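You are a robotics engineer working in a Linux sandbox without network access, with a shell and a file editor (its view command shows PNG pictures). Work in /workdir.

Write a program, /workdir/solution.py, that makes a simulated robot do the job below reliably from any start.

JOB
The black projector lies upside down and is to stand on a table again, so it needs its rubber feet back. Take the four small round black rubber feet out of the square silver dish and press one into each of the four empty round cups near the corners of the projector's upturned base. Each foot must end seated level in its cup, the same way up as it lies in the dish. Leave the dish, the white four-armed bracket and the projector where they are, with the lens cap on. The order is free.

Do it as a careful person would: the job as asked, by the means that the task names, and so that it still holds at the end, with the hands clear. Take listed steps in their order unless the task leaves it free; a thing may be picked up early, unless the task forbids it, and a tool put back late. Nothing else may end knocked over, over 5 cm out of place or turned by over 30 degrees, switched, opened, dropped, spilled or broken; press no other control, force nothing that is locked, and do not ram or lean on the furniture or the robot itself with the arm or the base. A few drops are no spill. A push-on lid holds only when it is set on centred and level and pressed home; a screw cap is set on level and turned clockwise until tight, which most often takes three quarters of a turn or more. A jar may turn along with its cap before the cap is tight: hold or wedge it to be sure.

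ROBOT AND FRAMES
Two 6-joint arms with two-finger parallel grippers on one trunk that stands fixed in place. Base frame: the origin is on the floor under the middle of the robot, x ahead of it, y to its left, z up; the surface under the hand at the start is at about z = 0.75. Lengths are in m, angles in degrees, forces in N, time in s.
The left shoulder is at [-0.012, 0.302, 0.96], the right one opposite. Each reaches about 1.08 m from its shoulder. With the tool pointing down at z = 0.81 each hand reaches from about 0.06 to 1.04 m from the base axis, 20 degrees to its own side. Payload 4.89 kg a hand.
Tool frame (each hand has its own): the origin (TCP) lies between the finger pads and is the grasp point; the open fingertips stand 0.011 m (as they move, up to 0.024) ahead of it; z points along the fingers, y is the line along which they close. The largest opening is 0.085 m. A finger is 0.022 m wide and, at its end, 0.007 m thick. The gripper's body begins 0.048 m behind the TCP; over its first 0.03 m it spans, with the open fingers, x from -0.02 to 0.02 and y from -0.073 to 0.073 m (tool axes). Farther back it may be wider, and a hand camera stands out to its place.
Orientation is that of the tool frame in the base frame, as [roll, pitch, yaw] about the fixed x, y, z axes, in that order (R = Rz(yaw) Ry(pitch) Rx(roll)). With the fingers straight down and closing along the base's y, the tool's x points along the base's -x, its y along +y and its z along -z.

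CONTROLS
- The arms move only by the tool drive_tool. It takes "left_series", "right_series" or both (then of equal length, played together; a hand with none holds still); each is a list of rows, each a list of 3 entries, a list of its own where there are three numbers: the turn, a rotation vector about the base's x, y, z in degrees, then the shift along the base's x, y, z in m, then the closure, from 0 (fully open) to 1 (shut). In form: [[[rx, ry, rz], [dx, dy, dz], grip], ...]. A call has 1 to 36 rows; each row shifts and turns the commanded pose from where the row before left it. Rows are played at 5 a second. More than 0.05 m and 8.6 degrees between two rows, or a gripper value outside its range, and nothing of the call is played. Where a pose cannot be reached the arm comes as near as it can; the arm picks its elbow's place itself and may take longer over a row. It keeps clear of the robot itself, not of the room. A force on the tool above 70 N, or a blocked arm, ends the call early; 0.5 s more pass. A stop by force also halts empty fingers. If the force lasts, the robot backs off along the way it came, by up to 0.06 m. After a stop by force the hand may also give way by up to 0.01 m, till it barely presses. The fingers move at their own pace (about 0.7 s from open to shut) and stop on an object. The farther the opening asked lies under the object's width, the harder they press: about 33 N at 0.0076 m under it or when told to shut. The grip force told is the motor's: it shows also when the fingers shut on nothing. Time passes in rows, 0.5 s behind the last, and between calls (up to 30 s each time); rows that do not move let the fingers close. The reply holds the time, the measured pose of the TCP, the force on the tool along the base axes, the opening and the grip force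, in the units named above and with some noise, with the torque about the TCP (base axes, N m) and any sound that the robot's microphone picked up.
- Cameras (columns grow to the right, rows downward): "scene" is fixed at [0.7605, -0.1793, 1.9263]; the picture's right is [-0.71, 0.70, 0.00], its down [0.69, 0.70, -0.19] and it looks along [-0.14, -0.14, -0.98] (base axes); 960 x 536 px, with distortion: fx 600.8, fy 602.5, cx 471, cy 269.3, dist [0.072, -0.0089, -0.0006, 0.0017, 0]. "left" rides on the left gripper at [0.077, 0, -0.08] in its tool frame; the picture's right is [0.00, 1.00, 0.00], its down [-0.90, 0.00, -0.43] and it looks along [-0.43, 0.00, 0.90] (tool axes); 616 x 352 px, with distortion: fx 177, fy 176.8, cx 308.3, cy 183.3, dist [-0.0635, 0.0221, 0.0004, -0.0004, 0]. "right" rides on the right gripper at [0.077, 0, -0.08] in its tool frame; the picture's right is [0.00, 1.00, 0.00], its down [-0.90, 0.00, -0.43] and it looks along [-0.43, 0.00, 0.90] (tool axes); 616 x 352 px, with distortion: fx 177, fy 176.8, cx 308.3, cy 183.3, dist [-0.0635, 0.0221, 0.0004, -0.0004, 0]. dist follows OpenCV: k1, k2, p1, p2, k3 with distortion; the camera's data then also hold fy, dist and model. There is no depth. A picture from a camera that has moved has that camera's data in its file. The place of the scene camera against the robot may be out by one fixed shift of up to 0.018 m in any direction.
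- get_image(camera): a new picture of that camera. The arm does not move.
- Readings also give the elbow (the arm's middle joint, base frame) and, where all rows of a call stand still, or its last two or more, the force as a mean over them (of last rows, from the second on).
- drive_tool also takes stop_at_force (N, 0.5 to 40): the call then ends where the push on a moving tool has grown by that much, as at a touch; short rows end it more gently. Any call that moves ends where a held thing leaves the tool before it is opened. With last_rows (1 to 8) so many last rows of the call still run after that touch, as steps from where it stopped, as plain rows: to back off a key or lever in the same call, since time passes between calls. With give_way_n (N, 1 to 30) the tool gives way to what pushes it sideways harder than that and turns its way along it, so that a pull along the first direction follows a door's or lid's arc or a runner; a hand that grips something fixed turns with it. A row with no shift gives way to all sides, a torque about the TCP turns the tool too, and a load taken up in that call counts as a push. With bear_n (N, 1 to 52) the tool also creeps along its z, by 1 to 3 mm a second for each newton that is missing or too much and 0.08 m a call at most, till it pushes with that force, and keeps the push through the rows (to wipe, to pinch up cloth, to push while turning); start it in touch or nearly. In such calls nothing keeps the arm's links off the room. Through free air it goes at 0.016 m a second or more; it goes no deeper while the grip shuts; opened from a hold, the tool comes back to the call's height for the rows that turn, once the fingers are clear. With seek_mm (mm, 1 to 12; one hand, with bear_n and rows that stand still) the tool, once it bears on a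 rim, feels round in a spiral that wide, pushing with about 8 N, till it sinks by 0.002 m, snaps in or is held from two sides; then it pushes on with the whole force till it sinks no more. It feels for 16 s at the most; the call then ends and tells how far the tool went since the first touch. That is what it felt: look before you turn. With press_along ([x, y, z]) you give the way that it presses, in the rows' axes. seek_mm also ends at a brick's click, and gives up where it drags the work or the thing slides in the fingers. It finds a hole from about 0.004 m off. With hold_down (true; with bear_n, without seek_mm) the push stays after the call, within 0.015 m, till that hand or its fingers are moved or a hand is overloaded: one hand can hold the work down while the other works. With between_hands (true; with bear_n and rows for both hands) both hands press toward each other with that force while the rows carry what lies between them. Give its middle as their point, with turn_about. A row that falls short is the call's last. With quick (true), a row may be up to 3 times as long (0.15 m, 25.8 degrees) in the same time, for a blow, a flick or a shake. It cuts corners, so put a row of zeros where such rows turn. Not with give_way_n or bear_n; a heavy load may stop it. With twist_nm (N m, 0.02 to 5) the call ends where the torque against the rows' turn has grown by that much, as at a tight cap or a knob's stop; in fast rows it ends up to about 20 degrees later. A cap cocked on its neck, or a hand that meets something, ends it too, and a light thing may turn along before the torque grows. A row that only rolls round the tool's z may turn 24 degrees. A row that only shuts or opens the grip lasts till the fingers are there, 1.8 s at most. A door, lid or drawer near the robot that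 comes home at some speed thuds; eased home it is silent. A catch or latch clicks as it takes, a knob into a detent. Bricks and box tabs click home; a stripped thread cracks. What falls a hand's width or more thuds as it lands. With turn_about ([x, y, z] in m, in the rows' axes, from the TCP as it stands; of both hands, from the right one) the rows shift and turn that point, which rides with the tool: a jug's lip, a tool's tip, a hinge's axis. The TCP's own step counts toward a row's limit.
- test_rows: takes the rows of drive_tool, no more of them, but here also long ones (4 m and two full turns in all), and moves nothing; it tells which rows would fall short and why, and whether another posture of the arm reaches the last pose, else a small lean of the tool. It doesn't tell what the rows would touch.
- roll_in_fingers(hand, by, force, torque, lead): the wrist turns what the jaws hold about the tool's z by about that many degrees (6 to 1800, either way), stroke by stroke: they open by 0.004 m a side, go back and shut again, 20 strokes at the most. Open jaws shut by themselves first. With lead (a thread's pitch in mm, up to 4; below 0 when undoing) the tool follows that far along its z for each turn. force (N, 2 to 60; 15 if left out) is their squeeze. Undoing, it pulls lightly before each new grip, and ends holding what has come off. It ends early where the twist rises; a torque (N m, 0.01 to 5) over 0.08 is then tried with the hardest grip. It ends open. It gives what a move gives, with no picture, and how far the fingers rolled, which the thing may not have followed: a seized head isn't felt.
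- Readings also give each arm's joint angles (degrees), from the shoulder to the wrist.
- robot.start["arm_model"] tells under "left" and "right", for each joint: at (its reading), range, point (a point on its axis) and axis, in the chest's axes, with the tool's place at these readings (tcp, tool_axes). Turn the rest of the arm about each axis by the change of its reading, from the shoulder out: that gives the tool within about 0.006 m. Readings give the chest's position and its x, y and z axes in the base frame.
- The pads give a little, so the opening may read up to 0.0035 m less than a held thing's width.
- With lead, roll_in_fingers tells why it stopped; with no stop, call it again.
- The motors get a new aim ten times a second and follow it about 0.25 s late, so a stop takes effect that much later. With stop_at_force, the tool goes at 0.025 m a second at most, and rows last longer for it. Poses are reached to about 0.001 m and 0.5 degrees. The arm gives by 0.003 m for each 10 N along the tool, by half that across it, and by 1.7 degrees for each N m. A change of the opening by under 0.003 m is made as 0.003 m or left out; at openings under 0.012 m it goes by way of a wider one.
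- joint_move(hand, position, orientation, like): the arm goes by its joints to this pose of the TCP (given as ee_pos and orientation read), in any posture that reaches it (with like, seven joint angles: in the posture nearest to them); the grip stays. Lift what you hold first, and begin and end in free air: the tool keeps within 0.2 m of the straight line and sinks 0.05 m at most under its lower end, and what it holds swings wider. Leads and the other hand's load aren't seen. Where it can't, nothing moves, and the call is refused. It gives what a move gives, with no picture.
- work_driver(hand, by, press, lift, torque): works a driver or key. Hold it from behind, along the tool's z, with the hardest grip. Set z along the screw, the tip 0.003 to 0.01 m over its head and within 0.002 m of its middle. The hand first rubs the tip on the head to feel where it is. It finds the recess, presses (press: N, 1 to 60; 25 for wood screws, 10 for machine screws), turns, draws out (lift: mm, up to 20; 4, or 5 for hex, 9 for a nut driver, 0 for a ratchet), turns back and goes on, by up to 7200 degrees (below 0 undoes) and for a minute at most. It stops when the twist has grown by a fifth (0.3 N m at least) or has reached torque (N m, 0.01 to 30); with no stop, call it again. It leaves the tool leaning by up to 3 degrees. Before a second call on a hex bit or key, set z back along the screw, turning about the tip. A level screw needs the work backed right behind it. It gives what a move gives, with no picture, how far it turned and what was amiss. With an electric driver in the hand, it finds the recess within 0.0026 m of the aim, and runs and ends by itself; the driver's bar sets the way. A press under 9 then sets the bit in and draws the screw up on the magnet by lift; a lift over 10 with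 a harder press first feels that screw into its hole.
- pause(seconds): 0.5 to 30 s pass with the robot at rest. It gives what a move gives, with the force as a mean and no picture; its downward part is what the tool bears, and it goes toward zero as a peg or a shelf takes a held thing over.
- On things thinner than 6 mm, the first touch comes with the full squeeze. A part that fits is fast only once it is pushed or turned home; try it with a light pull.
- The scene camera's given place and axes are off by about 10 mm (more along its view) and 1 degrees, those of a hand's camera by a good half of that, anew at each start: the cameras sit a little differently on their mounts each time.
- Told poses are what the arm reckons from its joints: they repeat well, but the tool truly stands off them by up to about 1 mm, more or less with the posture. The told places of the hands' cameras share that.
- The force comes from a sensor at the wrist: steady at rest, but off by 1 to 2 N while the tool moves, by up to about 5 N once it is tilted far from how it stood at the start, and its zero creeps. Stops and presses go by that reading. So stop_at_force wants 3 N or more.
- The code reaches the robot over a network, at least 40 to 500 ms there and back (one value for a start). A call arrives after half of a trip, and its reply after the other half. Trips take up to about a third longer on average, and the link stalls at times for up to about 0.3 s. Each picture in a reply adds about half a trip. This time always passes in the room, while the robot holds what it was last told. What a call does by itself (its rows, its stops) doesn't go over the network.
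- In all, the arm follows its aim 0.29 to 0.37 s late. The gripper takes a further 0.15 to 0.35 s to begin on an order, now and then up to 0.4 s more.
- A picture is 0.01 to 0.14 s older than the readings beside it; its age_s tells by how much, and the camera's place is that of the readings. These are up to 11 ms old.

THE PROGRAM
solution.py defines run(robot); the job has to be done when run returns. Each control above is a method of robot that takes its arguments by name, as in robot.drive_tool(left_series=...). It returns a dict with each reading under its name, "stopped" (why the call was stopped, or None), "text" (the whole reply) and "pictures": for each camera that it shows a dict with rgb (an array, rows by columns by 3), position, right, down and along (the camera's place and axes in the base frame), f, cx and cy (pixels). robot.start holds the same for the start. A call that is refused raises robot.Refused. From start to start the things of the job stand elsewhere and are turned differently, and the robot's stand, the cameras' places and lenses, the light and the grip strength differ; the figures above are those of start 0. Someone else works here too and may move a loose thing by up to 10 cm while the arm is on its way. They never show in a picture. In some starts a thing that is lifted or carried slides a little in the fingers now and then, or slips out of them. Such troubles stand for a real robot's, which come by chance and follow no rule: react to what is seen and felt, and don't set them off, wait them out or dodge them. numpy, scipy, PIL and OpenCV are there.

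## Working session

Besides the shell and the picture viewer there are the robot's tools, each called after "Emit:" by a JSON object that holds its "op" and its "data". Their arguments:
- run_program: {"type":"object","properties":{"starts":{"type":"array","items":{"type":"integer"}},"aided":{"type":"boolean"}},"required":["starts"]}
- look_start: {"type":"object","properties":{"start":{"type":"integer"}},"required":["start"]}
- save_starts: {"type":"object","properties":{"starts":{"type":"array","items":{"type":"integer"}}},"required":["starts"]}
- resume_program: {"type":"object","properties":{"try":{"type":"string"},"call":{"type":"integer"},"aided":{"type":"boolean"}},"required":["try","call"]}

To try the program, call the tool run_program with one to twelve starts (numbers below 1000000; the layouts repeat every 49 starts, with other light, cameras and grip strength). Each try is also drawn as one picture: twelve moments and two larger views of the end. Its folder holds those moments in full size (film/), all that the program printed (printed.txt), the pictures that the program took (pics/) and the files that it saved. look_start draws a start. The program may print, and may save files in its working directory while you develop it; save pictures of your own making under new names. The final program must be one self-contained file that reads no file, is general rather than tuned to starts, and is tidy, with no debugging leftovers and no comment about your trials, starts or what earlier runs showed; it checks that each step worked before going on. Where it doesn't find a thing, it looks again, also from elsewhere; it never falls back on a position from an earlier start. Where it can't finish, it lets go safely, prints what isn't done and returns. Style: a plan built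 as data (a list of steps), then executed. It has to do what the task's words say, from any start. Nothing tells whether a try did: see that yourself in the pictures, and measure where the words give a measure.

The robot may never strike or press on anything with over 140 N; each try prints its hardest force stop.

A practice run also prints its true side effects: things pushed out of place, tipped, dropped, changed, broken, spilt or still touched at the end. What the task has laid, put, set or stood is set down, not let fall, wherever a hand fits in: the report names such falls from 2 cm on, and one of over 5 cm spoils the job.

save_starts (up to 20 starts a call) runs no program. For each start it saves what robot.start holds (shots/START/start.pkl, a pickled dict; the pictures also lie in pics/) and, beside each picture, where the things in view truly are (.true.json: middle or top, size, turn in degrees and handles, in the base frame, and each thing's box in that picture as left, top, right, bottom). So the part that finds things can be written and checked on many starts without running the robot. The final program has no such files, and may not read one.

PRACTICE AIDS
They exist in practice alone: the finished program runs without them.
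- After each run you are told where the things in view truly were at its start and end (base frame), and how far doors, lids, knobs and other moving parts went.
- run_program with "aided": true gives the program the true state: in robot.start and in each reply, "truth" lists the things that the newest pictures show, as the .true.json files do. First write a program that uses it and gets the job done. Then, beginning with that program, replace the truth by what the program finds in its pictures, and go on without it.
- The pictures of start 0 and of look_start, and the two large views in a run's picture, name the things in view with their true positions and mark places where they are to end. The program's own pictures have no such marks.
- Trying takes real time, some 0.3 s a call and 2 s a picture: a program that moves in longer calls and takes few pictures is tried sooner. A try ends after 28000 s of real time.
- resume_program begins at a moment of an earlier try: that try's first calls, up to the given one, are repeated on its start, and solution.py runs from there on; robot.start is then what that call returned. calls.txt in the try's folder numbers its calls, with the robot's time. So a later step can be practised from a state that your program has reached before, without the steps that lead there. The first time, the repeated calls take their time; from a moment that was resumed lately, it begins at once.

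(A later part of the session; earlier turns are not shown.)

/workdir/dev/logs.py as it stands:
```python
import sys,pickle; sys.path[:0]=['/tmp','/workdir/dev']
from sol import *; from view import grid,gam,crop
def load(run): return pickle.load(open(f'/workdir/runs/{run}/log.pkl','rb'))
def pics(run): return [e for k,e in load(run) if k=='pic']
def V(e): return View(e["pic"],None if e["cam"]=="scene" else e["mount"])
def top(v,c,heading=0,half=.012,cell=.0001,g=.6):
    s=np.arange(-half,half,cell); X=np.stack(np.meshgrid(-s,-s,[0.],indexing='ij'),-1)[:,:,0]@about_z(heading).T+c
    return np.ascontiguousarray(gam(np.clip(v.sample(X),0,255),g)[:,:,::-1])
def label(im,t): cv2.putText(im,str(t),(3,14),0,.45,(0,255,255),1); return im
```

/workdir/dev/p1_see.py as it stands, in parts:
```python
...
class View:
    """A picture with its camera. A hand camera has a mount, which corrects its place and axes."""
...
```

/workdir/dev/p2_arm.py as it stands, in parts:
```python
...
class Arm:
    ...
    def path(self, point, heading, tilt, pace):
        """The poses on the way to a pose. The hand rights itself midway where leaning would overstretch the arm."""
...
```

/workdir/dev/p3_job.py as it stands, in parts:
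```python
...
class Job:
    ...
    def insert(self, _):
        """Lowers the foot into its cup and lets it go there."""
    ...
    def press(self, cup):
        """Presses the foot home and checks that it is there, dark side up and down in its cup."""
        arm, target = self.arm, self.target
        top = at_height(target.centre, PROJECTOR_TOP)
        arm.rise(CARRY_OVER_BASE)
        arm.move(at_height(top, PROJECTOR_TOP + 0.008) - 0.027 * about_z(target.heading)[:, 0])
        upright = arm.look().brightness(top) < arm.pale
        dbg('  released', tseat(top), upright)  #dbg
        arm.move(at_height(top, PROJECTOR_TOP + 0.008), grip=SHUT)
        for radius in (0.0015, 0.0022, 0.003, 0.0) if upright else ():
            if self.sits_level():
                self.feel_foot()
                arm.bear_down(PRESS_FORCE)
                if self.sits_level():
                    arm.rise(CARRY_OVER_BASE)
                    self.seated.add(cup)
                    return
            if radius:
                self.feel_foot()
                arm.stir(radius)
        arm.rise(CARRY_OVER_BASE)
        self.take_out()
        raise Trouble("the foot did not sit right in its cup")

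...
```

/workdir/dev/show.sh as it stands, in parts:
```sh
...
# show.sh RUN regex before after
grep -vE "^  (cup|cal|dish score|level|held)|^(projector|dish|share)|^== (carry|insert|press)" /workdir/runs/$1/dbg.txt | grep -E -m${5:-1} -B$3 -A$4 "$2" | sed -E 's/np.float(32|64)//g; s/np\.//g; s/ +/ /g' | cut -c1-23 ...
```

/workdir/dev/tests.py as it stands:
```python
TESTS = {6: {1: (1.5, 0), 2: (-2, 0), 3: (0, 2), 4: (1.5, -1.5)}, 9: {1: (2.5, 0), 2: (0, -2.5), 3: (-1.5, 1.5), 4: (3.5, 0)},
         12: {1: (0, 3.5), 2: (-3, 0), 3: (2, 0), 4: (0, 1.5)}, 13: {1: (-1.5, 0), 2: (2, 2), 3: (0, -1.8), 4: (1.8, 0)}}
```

Emit:
{"op": "run_program", "data": {"starts": [6,9,12,13], "aided": true}}

```text
start 6: the program ran to its end; ended at 2350 s after 1899 calls; force stops 0; side effects: console was pushed out of place; picture: runs/018_start6/film.png
truly, at the start (base frame, m): lens side rear foot cup top [1.033, -0.138, 0.865], turned -78.0 degrees; lens side front foot cup top [0.878, -0.171, 0.865], turned -78.0 degrees; vent side rear foot cup top [0.985, 0.086, 0.865], turned -78.0 degrees; vent side front foot cup top [0.83, 0.053, 0.865], turned -78.0 degrees; screw dish middle [0.58, -0.1, 0.756], turned -90.0 degrees; projector middle [0.915, -0.046, 0.81], turned -78.0 degrees; lens cap middle [0.78, -0.158, 0.822], turned -78.0 degrees; ceiling bracket middle [1.206, -0.34, 0.775], turned -90.0 degrees
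truly, at the end (base frame, m): rubber foot middle [1.033, -0.138, 0.868], turned 161.0 degrees; lens side rear foot cup top [1.033, -0.138, 0.865], turned -78.0 degrees; rubber foot middle [0.878, -0.172, 0.868], turned 133.0 degrees; lens side front foot cup top [0.878, -0.171, 0.865], turned -78.0 degrees; rubber foot middle [0.984, 0.086, 0.868], turned -48.0 degrees; vent side rear foot cup top [0.985, 0.086, 0.865], turned -78.0 degrees; rubber foot middle [0.581, -0.101, 0.756], turned -28.0 degrees; vent side front foot cup top [0.83, 0.053, 0.865], turned -78.0 degrees; screw dish middle [0.58, -0.1, 0.756], turned -90.0 degrees; projector middle [0.915, -0.046, 0.81], turned -78.0 degrees; lens cap middle [0.78, -0.158, 0.822], turned -78.0 degrees; ceiling bracket middle [1.206, -0.34, 0.775], turned -90.0 degrees
truly, parts that move: focus ring turns from 0 (shut) to 120 (open) degrees: 20 at the start, 20 to 20 on the way, 20 at the end; console power button slides from 0 (shut) to 2 (open) mm: -0 at the start, -0 to -0 on the way, -0 at the end; inner pliers handle turns from 0 (shut) to 172 (open) degrees: -0 at the start, -0 to -0 on the way, -0 at the end; second bracket arm slides from -48 (shut) to 22 (open) mm: 0 at the start, 0 to 0 on the way, 0 at the end; first bracket arm slides from -46 (shut) to 24 (open) mm: -0 at the start, -0 to -0 on the way, -0 at the end; outer pliers handle turns from 0 (shut) to 172 (open) degrees: -0 at the start, -0 to -0 on the way, -0 at the end; projector source button slides from 0 (shut) to 2 (open) mm: -0 at the start, -0 to -0 on the way, -0 at the end; projector power button slides from 0 (shut) to 2 (open) mm: -0 at the start, -0 to -0 on the way, -0 at the end
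press (vent side rear): the fingers missed the foot.
press (vent side front): the foot did not sit right in its cup.
While getting clear: left arm: the foot slipped out of the fingers.
press (vent side rear): left arm: stopped in row 3 (left hand): the held thing left the tool; the commanded pose is now the measured one.
press (vent side front): the foot did not sit right in its cup.
press (vent side rear): the fingers missed the foot.
fetch (vent side front): no loose foot is in sight.
fetch (vent side front): no loose foot is in sight.
fetch (vent side front): no loose foot is in sight.
fetch (vent side front): no loose foot is in sight.
Not done: no foot is seated in these cups: vent side front.

start 9: the program ran to its end; ended at 2465 s after 1906 calls; force stops 2, the hardest at 70 N; side effects: console power was pressed out of turn; picture: runs/018_start9/film.png
truly, at the start (base frame, m): lens side rear foot cup top [0.648, 0.415, 0.865], turned 55.0 degrees; lens side front foot cup top [0.779, 0.325, 0.865], turned 55.0 degrees; vent side rear foot cup top [0.518, 0.227, 0.865], turned 55.0 degrees; vent side front foot cup top [0.648, 0.137, 0.865], turned 55.0 degrees; screw dish middle [0.58, -0.05, 0.756], turned -90.0 degrees; projector middle [0.662, 0.266, 0.81], turned 55.0 degrees; lens cap middle [0.836, 0.245, 0.822], turned 55.0 degrees; ceiling bracket middle [1.206, -0.29, 0.775], turned -90.0 degrees; tilt foot middle [0.75, 0.225, 0.857], turned 55.0 degrees; focus ring middle [0.828, 0.25, 0.822], turned to 20.0 degrees (shut 0.0, open 120.0); dust filter middle [0.557, 0.167, 0.817], turned 55.0 degrees
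truly, at the end (base frame, m): rubber foot middle [0.651, 0.409, 0.868], turned 89.0 degrees; lens side rear foot cup top [0.651, 0.41, 0.865], turned 55.0 degrees; rubber foot middle [0.78, 0.319, 0.868], turned 150.0 degrees; lens side front foot cup top [0.781, 0.318, 0.865], turned 55.0 degrees; vent side rear foot cup top [0.519, 0.223, 0.865], turned 55.0 degrees; rubber foot middle [0.528, 0.237, 0.864], turned -34.0 degrees; vent side front foot cup top [0.649, 0.131, 0.865], turned 55.0 degrees; screw dish middle [0.58, -0.049, 0.756], turned -90.0 degrees; projector middle [0.664, 0.261, 0.81], turned 55.0 degrees; lens cap middle [0.838, 0.238, 0.822], turned 55.0 degrees; ceiling bracket middle [1.206, -0.29, 0.775], turned -90.0 degrees
truly, parts that move: focus ring turns from 0 (shut) to 120 (open) degrees: 20 at the start, 20 to 20 on the way, 20 at the end; console power button slides from 0 (shut) to 2 (open) mm: -0 at the start, -0 to 0.4 on the way, -0 at the end; inner pliers handle turns from 0 (shut) to 172 (open) degrees: -0 at the start, -0 to -0 on the way, -0 at the end; outer pliers handle turns from 0 (shut) to 172 (open) degrees: -0 at the start, -0 to -0 on the way, -0 at the end; second bracket arm slides from -48 (shut) to 22 (open) mm: 0 at the start, 0 to 0 on the way, 0 at the end; first bracket arm slides from -46 (shut) to 24 (open) mm: -0 at the start, -0 to -0 on the way, -0 at the end
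press (lens side rear): the foot did not sit right in its cup.
press (vent side rear): no foot is in the cup.
press (vent side front): left arm: stopped in row 1 (left hand): the force on the tool passed its limit at 70 N (the readings are from after the stop); the commanded pose is now the measured one.
fetch (vent side rear): left arm: it fell short of its aim.
While getting clear: left arm: it fell short of its aim.
press (vent side front): left arm: stopped in row 1 (left hand): the force on the tool passed its limit at 70 N (the readings are from after the stop); the commanded pose is now the measured one.
fetch (vent side rear): the fingers met something beside the foot.
press (vent side front): no foot is in the cup.
fetch (vent side rear): left arm: it fell short of its aim.
While getting clear: left arm: it fell short of its aim.
fetch (vent side front): left arm: it fell short of its aim.
While getting clear: left arm: it fell short of its aim.
fetch (vent side rear): left arm: it fell short of its aim.
While getting clear: left arm: it fell short of its aim.
fetch (vent side front): left arm: it fell short of its aim.
While getting clear: left arm: it fell short of its aim.
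fetch (vent side rear): left arm: it fell short of its aim.
While getting clear: left arm: it fell short of its aim.
fetch (vent side front): the fingers met something beside the foot.
Not done: no foot is seated in these cups: vent side rear, vent side front.

start 12: the program ran to its end; ended at 2226 s after 1600 calls; force stops 0; side effects: none; picture: runs/018_start12/film.png
truly, at the start (base frame, m): lens side rear foot cup top [0.888, 0.246, 0.865], turned -23.0 degrees; lens side front foot cup top [0.827, 0.1, 0.865], turned -23.0 degrees; vent side rear foot cup top [0.676, 0.334, 0.865], turned -23.0 degrees; vent side front foot cup top [0.616, 0.187, 0.865], turned -23.0 degrees; screw dish middle [0.63, -0.05, 0.756], turned -90.0 degrees; projector middle [0.745, 0.201, 0.81], turned -23.0 degrees; lens cap middle [0.761, 0.026, 0.822], turned -23.0 degrees; ceiling bracket middle [1.256, -0.29, 0.775], turned -90.0 degrees; tilt foot middle [0.723, 0.107, 0.857], turned -23.0 degrees; focus ring middle [0.765, 0.035, 0.822], turned to 20.0 degrees (shut 0.0, open 120.0); dust filter middle [0.625, 0.283, 0.817], turned -23.0 degrees
truly, at the end (base frame, m): rubber foot middle [0.889, 0.246, 0.868], turned -53.0 degrees; lens side rear foot cup top [0.888, 0.245, 0.865], turned -22.0 degrees; rubber foot middle [0.816, 0.1, 0.864], turned 176.0 degrees; lens side front foot cup top [0.828, 0.099, 0.865], turned -22.0 degrees; rubber foot middle [0.676, 0.333, 0.868], turned 123.0 degrees; vent side rear foot cup top [0.676, 0.332, 0.865], turned -22.0 degrees; rubber foot middle [0.616, 0.186, 0.868], turned 165.0 degrees; vent side front foot cup top [0.616, 0.186, 0.865], turned -22.0 degrees; screw dish middle [0.63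, -0.05, 0.756], turned -90.0 degrees; projector middle [0.746, 0.2, 0.81], turned -22.0 degrees; lens cap middle [0.762, 0.025, 0.822], turned -22.0 degrees; ceiling bracket middle [1.256, -0.29, 0.775], turned -90.0 degrees
truly, parts that move: focus ring turns from 0 (shut) to 120 (open) degrees: 20 at the start, 20 to 20 on the way, 20 at the end; console power button slides from 0 (shut) to 2 (open) mm: -0 at the start, -0 to -0 on the way, -0 at the end; projector source button slides from 0 (shut) to 2 (open) mm: -0 at the start, -0 to -0 on the way, -0 at the end; projector power button slides from 0 (shut) to 2 (open) mm: -0 at the start, -0 to -0 on the way, -0 at the end; inner pliers handle turns from 0 (shut) to 172 (open) degrees: -0 at the start, -0 to -0 on the way, -0 at the end; outer pliers handle turns from 0 (shut) to 172 (open) degrees: -0 at the start, -0 to -0 on the way, -0 at the end; first bracket arm slides from -46 (shut) to 24 (open) mm: -0 at the start, -0 to -0 on the way, -0 at the end
press (lens side front): no foot is in the cup.
press (vent side rear): the fingers missed the foot.
fetch (lens side front): the fingers missed the foot.
press (vent side rear): left arm: it fell short of its aim.
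While getting clear: left arm: it fell short of its aim.
fetch (lens side front): no loose foot is in sight.
press (vent side rear): the fingers missed the foot.
fetch (lens side front): no loose foot is in sight.
press (vent side rear): left arm: stopped in row 3 (left hand): the held thing left the tool; the commanded pose is now the measured one.
fetch (lens side front): left arm: it fell short of its aim.
press (vent side rear): the fingers missed the foot.
fetch (lens side front): left arm: it fell short of its aim.
press (vent side rear): the fingers missed the foot.
Not done: no foot is seated in these cups: lens side front, vent side rear.

start 13: the program ran to its end; ended at 1871 s after 1400 calls; force stops 0; side effects: none; picture: runs/018_start13/film.png
truly, at the start (base frame, m): lens side rear foot cup top [0.97, 0.135, 0.865], turned -17.0 degrees; lens side front foot cup top [0.924, -0.017, 0.865], turned -17.0 degrees; vent side rear foot cup top [0.752, 0.202, 0.865], turned -17.0 degrees; vent side front foot cup top [0.705, 0.051, 0.865], turned -17.0 degrees; screw dish middle [0.58, -0.05, 0.756], turned -90.0 degrees; projector middle [0.833, 0.077, 0.81], turned -17.0 degrees; lens cap middle [0.865, -0.096, 0.822], turned -17.0 degrees; ceiling bracket middle [1.206, -0.29, 0.775], turned -90.0 degrees; dust filter middle [0.706, 0.147, 0.817], turned -17.0 degrees; tilt foot middle [0.82, -0.02, 0.857], turned -17.0 degrees
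truly, at the end (base frame, m): rubber foot middle [0.97, 0.135, 0.868], turned -53.0 degrees; lens side rear foot cup top [0.971, 0.134, 0.865], turned -17.0 degrees; rubber foot middle [0.926, -0.018, 0.869], turned -33.0 degrees; lens side front foot cup top [0.925, -0.017, 0.865], turned -17.0 degrees; vent side rear foot cup top [0.752, 0.201, 0.865], turned -17.0 degrees; vent side front foot cup top [0.706, 0.05, 0.865], turned -17.0 degrees; screw dish middle [0.579, -0.047, 0.756], turned -90.0 degrees; projector middle [0.834, 0.076, 0.81], turned -17.0 degrees; lens cap middle [0.866, -0.096, 0.822], turned -17.0 degrees; ceiling bracket middle [1.206, -0.29, 0.775], turned -90.0 degrees
truly, parts that move: focus ring turns from 0 (shut) to 120 (open) degrees: 20 at the start, 20 to 20 on the way, 20 at the end; console power button slides from 0 (shut) to 2 (open) mm: -0 at the start, -0 to -0 on the way, -0 at the end; inner pliers handle turns from 0 (shut) to 172 (open) degrees: -0 at the start, -0 to -0 on the way, -0 at the end; outer pliers handle turns from 0 (shut) to 172 (open) degrees: -0 at the start, -0 to -0 on the way, -0 at the end; first bracket arm slides from -46 (shut) to 24 (open) mm: -0 at the start, -0 to -0 on the way, -0 at the end; second bracket arm slides from -48 (shut) to 22 (open) mm: 0 at the start, 0 to 0 on the way, 0 at the end
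press (lens side front): the fingers missed the foot.
carry (vent side rear): left arm: it fell short of its aim.
press (vent side front): the foot did not sit right in its cup.
press (lens side front): left arm: the foot slipped out of the fingers.
press (lens side front): left arm: the foot slipped out of the fingers.
press (lens side front): left arm: the foot slipped out of the fingers.
press (lens side front): left arm: the foot slipped out of the fingers.
press (lens side front): the fingers missed the foot.
Not done: no foot is seated in these cups: lens side front.
```

```bash
cd /workdir; for s in 6 9 12 13; do echo "-- $s"; grep -E "TEST|heights|released|pressed|TROUBLE" runs/018_start$s/dbg.txt | sed -E 's/\.0([],])/\1/g; s/ +/ /g; s/pressed.*/P/; s/heights/h/; s/released/rel/; s/True//; s/, /,/g' | cut -c1-90 | awk '/^TEST/{printf "\n"} {printf "%s |", $0}'; echo; done
```

```text
-- 6

TEST (1.5,0) | rel ([1,1,4],32)  | h [-1.1 2.4] ([1,1,4],28) | h [-0.2 -0.2] ([0,0,3],0) | P | h [-0.1 -0.2] ([0,0,3],0) |
TEST (-2,0) | rel ([0,-1,3],0)  | h [-0.2 -0.4] ([0,-1,3],0) | P | h [-0.2 -0.2] ([0,-1,3],0) |
TEST (0,2) | rel ([1,1,4],23)  | h [0.7 1.4] ([48,-224,3],0) | h [-0.1 -1. ] ([48,-224,3],0) | h [ 0.1 -2.2] ([48,-224,3],0) | h [-0.1 -1.6] ([48,-224,3],0) |TROUBLE press the fingers missed the foot at [0.9857 0.0855 0.8696] [([1.033,-0.138,0.868] |
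TEST (1.5,-1.5) | rel ([0,-2,4],24)  | h [0.2 2. ] ([154,33,3],0) | h [-0.9 2.1] ([154,33,3],0) | h [-1.7 1.7] ([154,33,3],0) | h [-0.9 2.1] ([154,33,3],0) |TROUBLE press the foot did not sit right in its cup at [0.8316 0.051 0.882 ] [([1.033,-0.1 | rel ([-1,0,3],0)  | h [-0.4 -1.5] ([48,-224,3],0) | h [-0.4 -1.5] ([48,-224,3],0) | h [-0.2 -1.2] ([48,-224,3],0) | h [-0.3 -1.6] ([48,-224,3],0) |TROUBLE press left arm: stopped in row 3 (left hand): the held thing left the tool; the co | rel ([0,-2,4],145) False |TROUBLE press the foot did not sit right in its cup at [0.8308 0.0511 0.8827] [([1.033,-0. | rel ([-1,0,3],0)  | h [-0.1 -1.1] ([48,-224,3],0) | h [ 0. -0.9] ([48,-224,3],0) | h [ 0. -1.2] ([48,-224,3],0) | h [-0.1 -1.1] ([48,-224,3],0) |TROUBLE press the fingers missed the foot at [0.986 0.085 0.8699] [([1.033,-0.138,0.868],0 |TROUBLE fetch no loose foot is in sight at [ 0.8362 -0.0014 0.8892] [([1.033,-0.138,0.868] | rel ([-1,0,3],0)  | h [ 0.1 -1. ] ([48,-224,3],0) | h [ 0.2 -0.5] ([48,-224,3],0) | P | h [ 0.2 -0.4] ([48,-224,3],0) |TROUBLE fetch no loose foot is in sight at [0.9799 0.0203 0.8891] [([1.033,-0.138,0.868],0 |TROUBLE fetch no loose foot is in sight at [ 0.8379 -0.0105 0.8901] [([1.033,-0.138,0.868] |TROUBLE fetch no loose foot is in sight at [0.9133 0.026 0.8889] [([1.033,-0.138,0.868],0) |
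-- 9

TEST (2.5,0) | rel ([0,-2,4],37)  | h [-1.5 2.4] [] | h [-1. 2.6] [] | h [-0.7 2. ] [] | h [-1.5 2.2] [] |TROUBLE press the foot did not sit right in its cup at [0.6483 0.4123 0.882 ] [([0.648,0.4 |
TEST (0,-2.5) | rel ([-1,-2,4],28)  | h [1.3 0.2] ([-181,-392,-109],0) | h [-0.2 -0.3] ([-181,-392,-109],0) | P | h [-0.2 -0.8] ([-181,-392,-109],0) |
TEST (-1.5,1.5) | rel ([1,-1,4],24)  | h [ 1.7 -0.5] ([80,-256,-109],0) | h [ 1.9 -2.4] ([80,-256,-109],0) | h [ 2.3 -2.7] ([80,-256,-109],0) | h [-2.9 -2.4] ([80,-256,-109],0) |TROUBLE press no foot is in the cup at [0.5166 0.223 0.8682] [([0.597,-0.065,0.756],0),([0 |
TEST (3.5,0) | rel ([1,-4,6],0)  | h [-1.4 2.4] ([-50,-165,-109],0) |TROUBLE press left arm: stopped in row 1 (left hand): the force on the tool passed its lim | rel ([-1,-1,4],9)  | h [0.2 0.2] ([130,-89,3],0) | P | h [-0. 0.2] ([130,-89,3],0) |TROUBLE fetch left arm: it fell short of its aim at [0.7645 0.2887 0.8689] [([0.779,0.325, | rel ([1,-3,5],41)  | h [-0.7 2.5] [] | h [-0.8 2.2] [] |TROUBLE press left arm: stopped in row 1 (left hand): the force on the tool passed its lim |TROUBLE fetch the fingers met something beside the foot at [0.7686 0.3002 0.868 ] [([0.648 | rel ([-1,1,4],28)  | h [ 1.3 -2. ] [] | h [ 1.8 -2.3] [] | h [ 1.4 -2.1] [] | h [-2.3 -2.3] [] |TROUBLE press no foot is in the cup at [0.6528 0.1304 0.8683] [] |TROUBLE fetch left arm: it fell short of its aim at [0.7705 0.3009 0.8691] [([0.648,0.412, |TROUBLE fetch left arm: it fell short of its aim at [0.7994 0.2585 0.8696] [([0.575,-0.05, |TROUBLE fetch left arm: it fell short of its aim at [0.7991 0.2625 0.8686] [([0.78,0.317,0 |TROUBLE fetch left arm: it fell short of its aim at [0.7712 0.2952 0.8684] [([0.651,0.409, |TROUBLE fetch left arm: it fell short of its aim at [0.7693 0.2953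 0.8691] [([0.651,0.409, |TROUBLE fetch the fingers met something beside the foot at [0.7663 0.2816 0.8699] [([0.651 |
-- 12

TEST (0,3.5) | rel ([0,2,4],34)  | h [ 1. -0.1] ([-276,-278,-109],0) | h [-0.2 -0.2] ([-276,-278,-109],0) | P | h [-0.5 -0.2] ([-276,-278,-109],0) |
TEST (-3,0) | rel ([-1,0,5],48)  | h [ 3.4 -2.1] ([61,147,3],0) | h [ 3. -1.8] ([61,147,3],0) | h [ 2.9 -2.7] ([61,147,3],0) | h [-2.4 -2.5] ([61,147,3],0) |TROUBLE press no foot is in the cup at [0.8294 0.0986 0.8679] [([0.888,0.247,0.868],0),([0 |
TEST (2,0) | rel ([1,-2,4],29)  | h [-1.3 2.2] ([212,-87,3],0) | h [-1.9 2.3] ([212,-87,3],0) | h [-2. 2.7] ([212,-87,3],0) | h [-2.3 0.9] ([212,-87,3],0) |TROUBLE press the fingers missed the foot at [0.6735 0.3321 0.8688] [([0.888,0.247,0.868], |
TEST (0,1.5) | rel ([1,-1,4],14)  | h [-0.2 1.3] ([200,-85,-1],48) | h [-0.3 -0. ] ([200,-85,-1],48) | P | h [-0.3 -0.2] ([200,-85,-1],48) |TROUBLE fetch the fingers missed the foot at [0.813 0.1033 0.865 ] [([0.888,0.247,0.868],0 | rel ([3,-3,4],38)  | h [-2.7 1.3] ([-60,-146,3],0) | h [-2.3 1.6] ([-60,-146,3],0) | h [-2.6 1.6] ([-60,-146,3],0) | h [-2.1 -0.1] ([-61,-146,3],0) |TROUBLE press left arm: it fell short of its aim at [0.6773 0.3282 0.8675] [([0.89,0.245,0 |TROUBLE fetch no loose foot is in sight at [ 0.7661 -0.0156 0.8701] [([0.89,0.246,0.868],0 | rel ([-1,2,4],142) False |TROUBLE press the fingers missed the foot at [0.6784 0.3323 0.87 ] [([0.889,0.246,0.868],0 |TROUBLE fetch no loose foot is in sight at [ 0.7154 -0.1234 0.7799] [] | rel ([0,1,4],163) False |TROUBLE press left arm: stopped in row 3 (left hand): the held thing left the tool; the co |TROUBLE fetch left arm: it fell short of its aim at [ 0.7296 -0.053 0.8946] [([0.616,0.186 | rel ([0,1,3],180) False |TROUBLE press the fingers missed the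 foot at [0.6761 0.3316 0.8698] [([0.889,0.246,0.868], |TROUBLE fetch left arm: it fell short of its aim at [ 0.7315 -0.0521 0.894 ] [([0.616,0.18 | rel ([0,1,3],180) False |TROUBLE press the fingers missed the foot at [0.6761 0.3317 0.8692] [([0.889,0.246,0.868], |
-- 13

TEST (-1.5,0) | rel ([0,0,3],0)  | h [-0. -0.7] [] | P | h [-0.1 -0.1] [] |
TEST (2,2) | rel ([2,1,4],33)  | h [-0.3 2.6] ([46,152,3],0) | h [-1.6 1.9] ([46,152,3],0) | h [-2.4 1.8] ([46,152,3],0) | h [-2.2 1.2] ([45,152,3],0) |TROUBLE press the fingers missed the foot at [ 0.9244 -0.0163 0.8697] [([0.97,0.135,0.868] |TROUBLE carry left arm: it fell short of its aim at [0.7063 0.0294 0.8775] [([0.97,0.135,0 |
TEST (1.8,0) | rel ([0,-1,4],21)  | h [-1.9 2.4] ([-110,-79,-109],0) | h [-2.3 2.2] ([-110,-79,-109],0) | h [-2.1 2.1] ([-110,-79,-109],0) | h [-1.7 1.9] ([-110,-79,-109],0) |TROUBLE press the foot did not sit right in its cup at [0.7067 0.0486 0.8821] [([0.97,0.13 | rel ([1,-1,4],28)  | h [-1. 2.2] ([45,152,3],0) | h [-0.5 2.1] ([45,152,3],0) | h [-0.3 2.1] ([45,152,3],0) | h [-1. 2.2] ([45,152,3],0) |TROUBLE press left arm: the foot slipped out of the fingers at [ 0.9249 -0.0175 0.882 ] [( | rel ([0,-1,3],0)  | h [-0.1 0.2] ([218,-67,3],0) | P | h [-0.1 -0.1] ([218,-67,3],0) | rel ([0,0,4],10)  | h [-0.4 -0.2] ([46,152,3],0) | P | h [-0.9 -0.2] ([46,152,3],0) | rel ([1,-1,4],28)  | h [-0.7 2.5] ([45,152,3],0) | h [-0.6 2.3] ([45,152,3],0) | h [0. 2.3] ([45,152,3],0) | h [-0.2 2.4] ([45,152,3],0) |TROUBLE press left arm: the foot slipped out of the fingers at [ 0.9256 -0.018 0.8813] [([ | rel ([1,-1,4],28)  | h [-0.8 2.3] ([45,152,3],0) | h [-0.9 2.2] ([45,152,3],0) | h [-0.7 2.3] ([45,152,3],0) | h [-0.8 2.6] ([45,152,3],0) |TROUBLE press left arm: the foot slipped out of the fingers at [ 0.926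 -0.0172 0.8811] [([ | rel ([1,-1,4],28)  | h [-0.7 2.3] ([45,152,3],0) | h [-0.9 2.4] ([45,152,3],0) | h [-0.8 2.4] ([45,152,3],0) | h [-0.9 2.3] ([45,152,3],0) |TROUBLE press left arm: the foot slipped out of the fingers at [ 0.9263 -0.0171 0.882 ] [( | rel ([1,-1,4],28)  | h [-0.4 2.2] ([45,152,3],0) | h [-0.7 2.3] ([45,152,3],0) | h [-0.9 2.1] ([45,152,3],0) | h [-0.7 2.2] ([45,152,3],0) |TROUBLE press the fingers missed the foot at [ 0.9249 -0.0173 0.8697] [([0.97,0.135,0.868] |
```

```bash
cd /workdir
grep -E "inspect" runs/018_start9/dbg.txt | sed -E 's/np.float(32|64)//g; s/np\.//g; s/ +/ /g' | awk '$0 !~ /0\.8586\]|0\.847 ?\]/' | cut -c1-100 | sort -u | head -12; python3 - <<'E'
import sys; sys.path.insert(0,'/workdir/dev')
from logs import *
ims=[]
for s in (6,9,3):
    st=pickle.load(open(f'/workdir/shots/{s}/start.pkl','rb')); ims.append(label(top(View(st['pictures']['scene']),np.array([.85,0,.75]),0,.62,.0035,.7),s))
cv2.imwrite('/tmp/o.png',np.hstack(ims))
E
```

```text
 inspect [ 0.5435 -0.0815 0.7538] 0.008 []
 inspect [ 0.544 -0.083 0.7538] 0.008 []
 inspect [ 0.576 -0.05 0.7538] 0.06 [((0.47), False_, None), ((0.45), True_, None)]
 inspect [ 0.576 -0.052 0.7538] 0.06 [((0.48), False_, [-31.0, -33.0, 4.0]), ((0.44), True_, [45.0, 
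 inspect [ 0.578 -0.052 0.7538] 0.06 [((0.51), False_, [-31.0, -33.0, 4.0]), ((0.37), True_, [45.0, 
 inspect [ 0.62 -0.105 0.75 ] 0.008 []
 inspect [ 0.62 -0.1075 0.75 ] 0.008 []
 inspect [0.8185 0.3867 0.75 ] 0.07 []
 inspect [0.846 0.1693 0.75 ] 0.07 []
 inspect [0.846 0.3425 0.75 ] 0.07 []
 inspect [0.8685 0.3001 0.75 ] 0.07 [((0.39), True_, [54.5, -69.9, 0.0]), ((0.36), True_, [65.5, -72
 inspect [0.8685 0.3001 0.75 ] 0.07 [((0.4), True_, [151.5, -2.4, -108.0]), ((0.39), True_, [147.5, 
```

View /tmp/o.png

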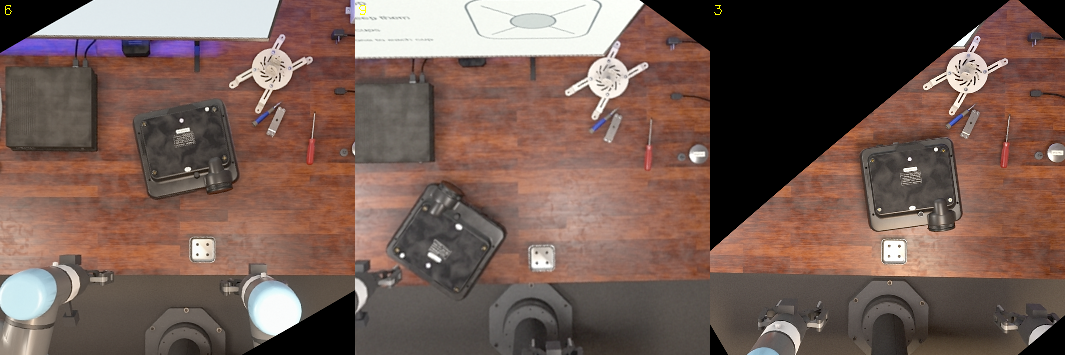

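```bash
cd /workdir; wc -l dev/*.py; cat dev/build.sh
```

```text
    49 dev/ba.py
   103 dev/base.py
    20 dev/db.py
    89 dev/hook.py
     1 dev/keys.py
     9 dev/logs.py
   316 dev/p1_see.py
   233 dev/p1_v2.py
   223 dev/p2_arm.py
   171 dev/p2_v2.py
   585 dev/p3_job.py
   300 dev/p3_v1.py
   354 dev/p3_v2.py
     7 dev/t_plan.py
    13 dev/t_proj.py
     8 dev/t_scene.py
     2 dev/tests.py
    24 dev/view.py
    95 dev/vis.py
  2602 total
#!/bin/bash
# build.sh dev | final
cd /workdir/dev
if [ "$1" = final ]; then cat p1_see.py p2_arm.py p3_job.py | grep -v '#dbg$' > ../solution.py
else cat p1_see.py p2_arm.py p3_job.py keys.py tests.py hook.py > ../solution.py; fi
cat p1_see.py p2_arm.py p3_job.py keys.py tests.py hook.py > /tmp/sol.py
python3 -m py_compile ../solution.py && wc -l ../solution.py
```

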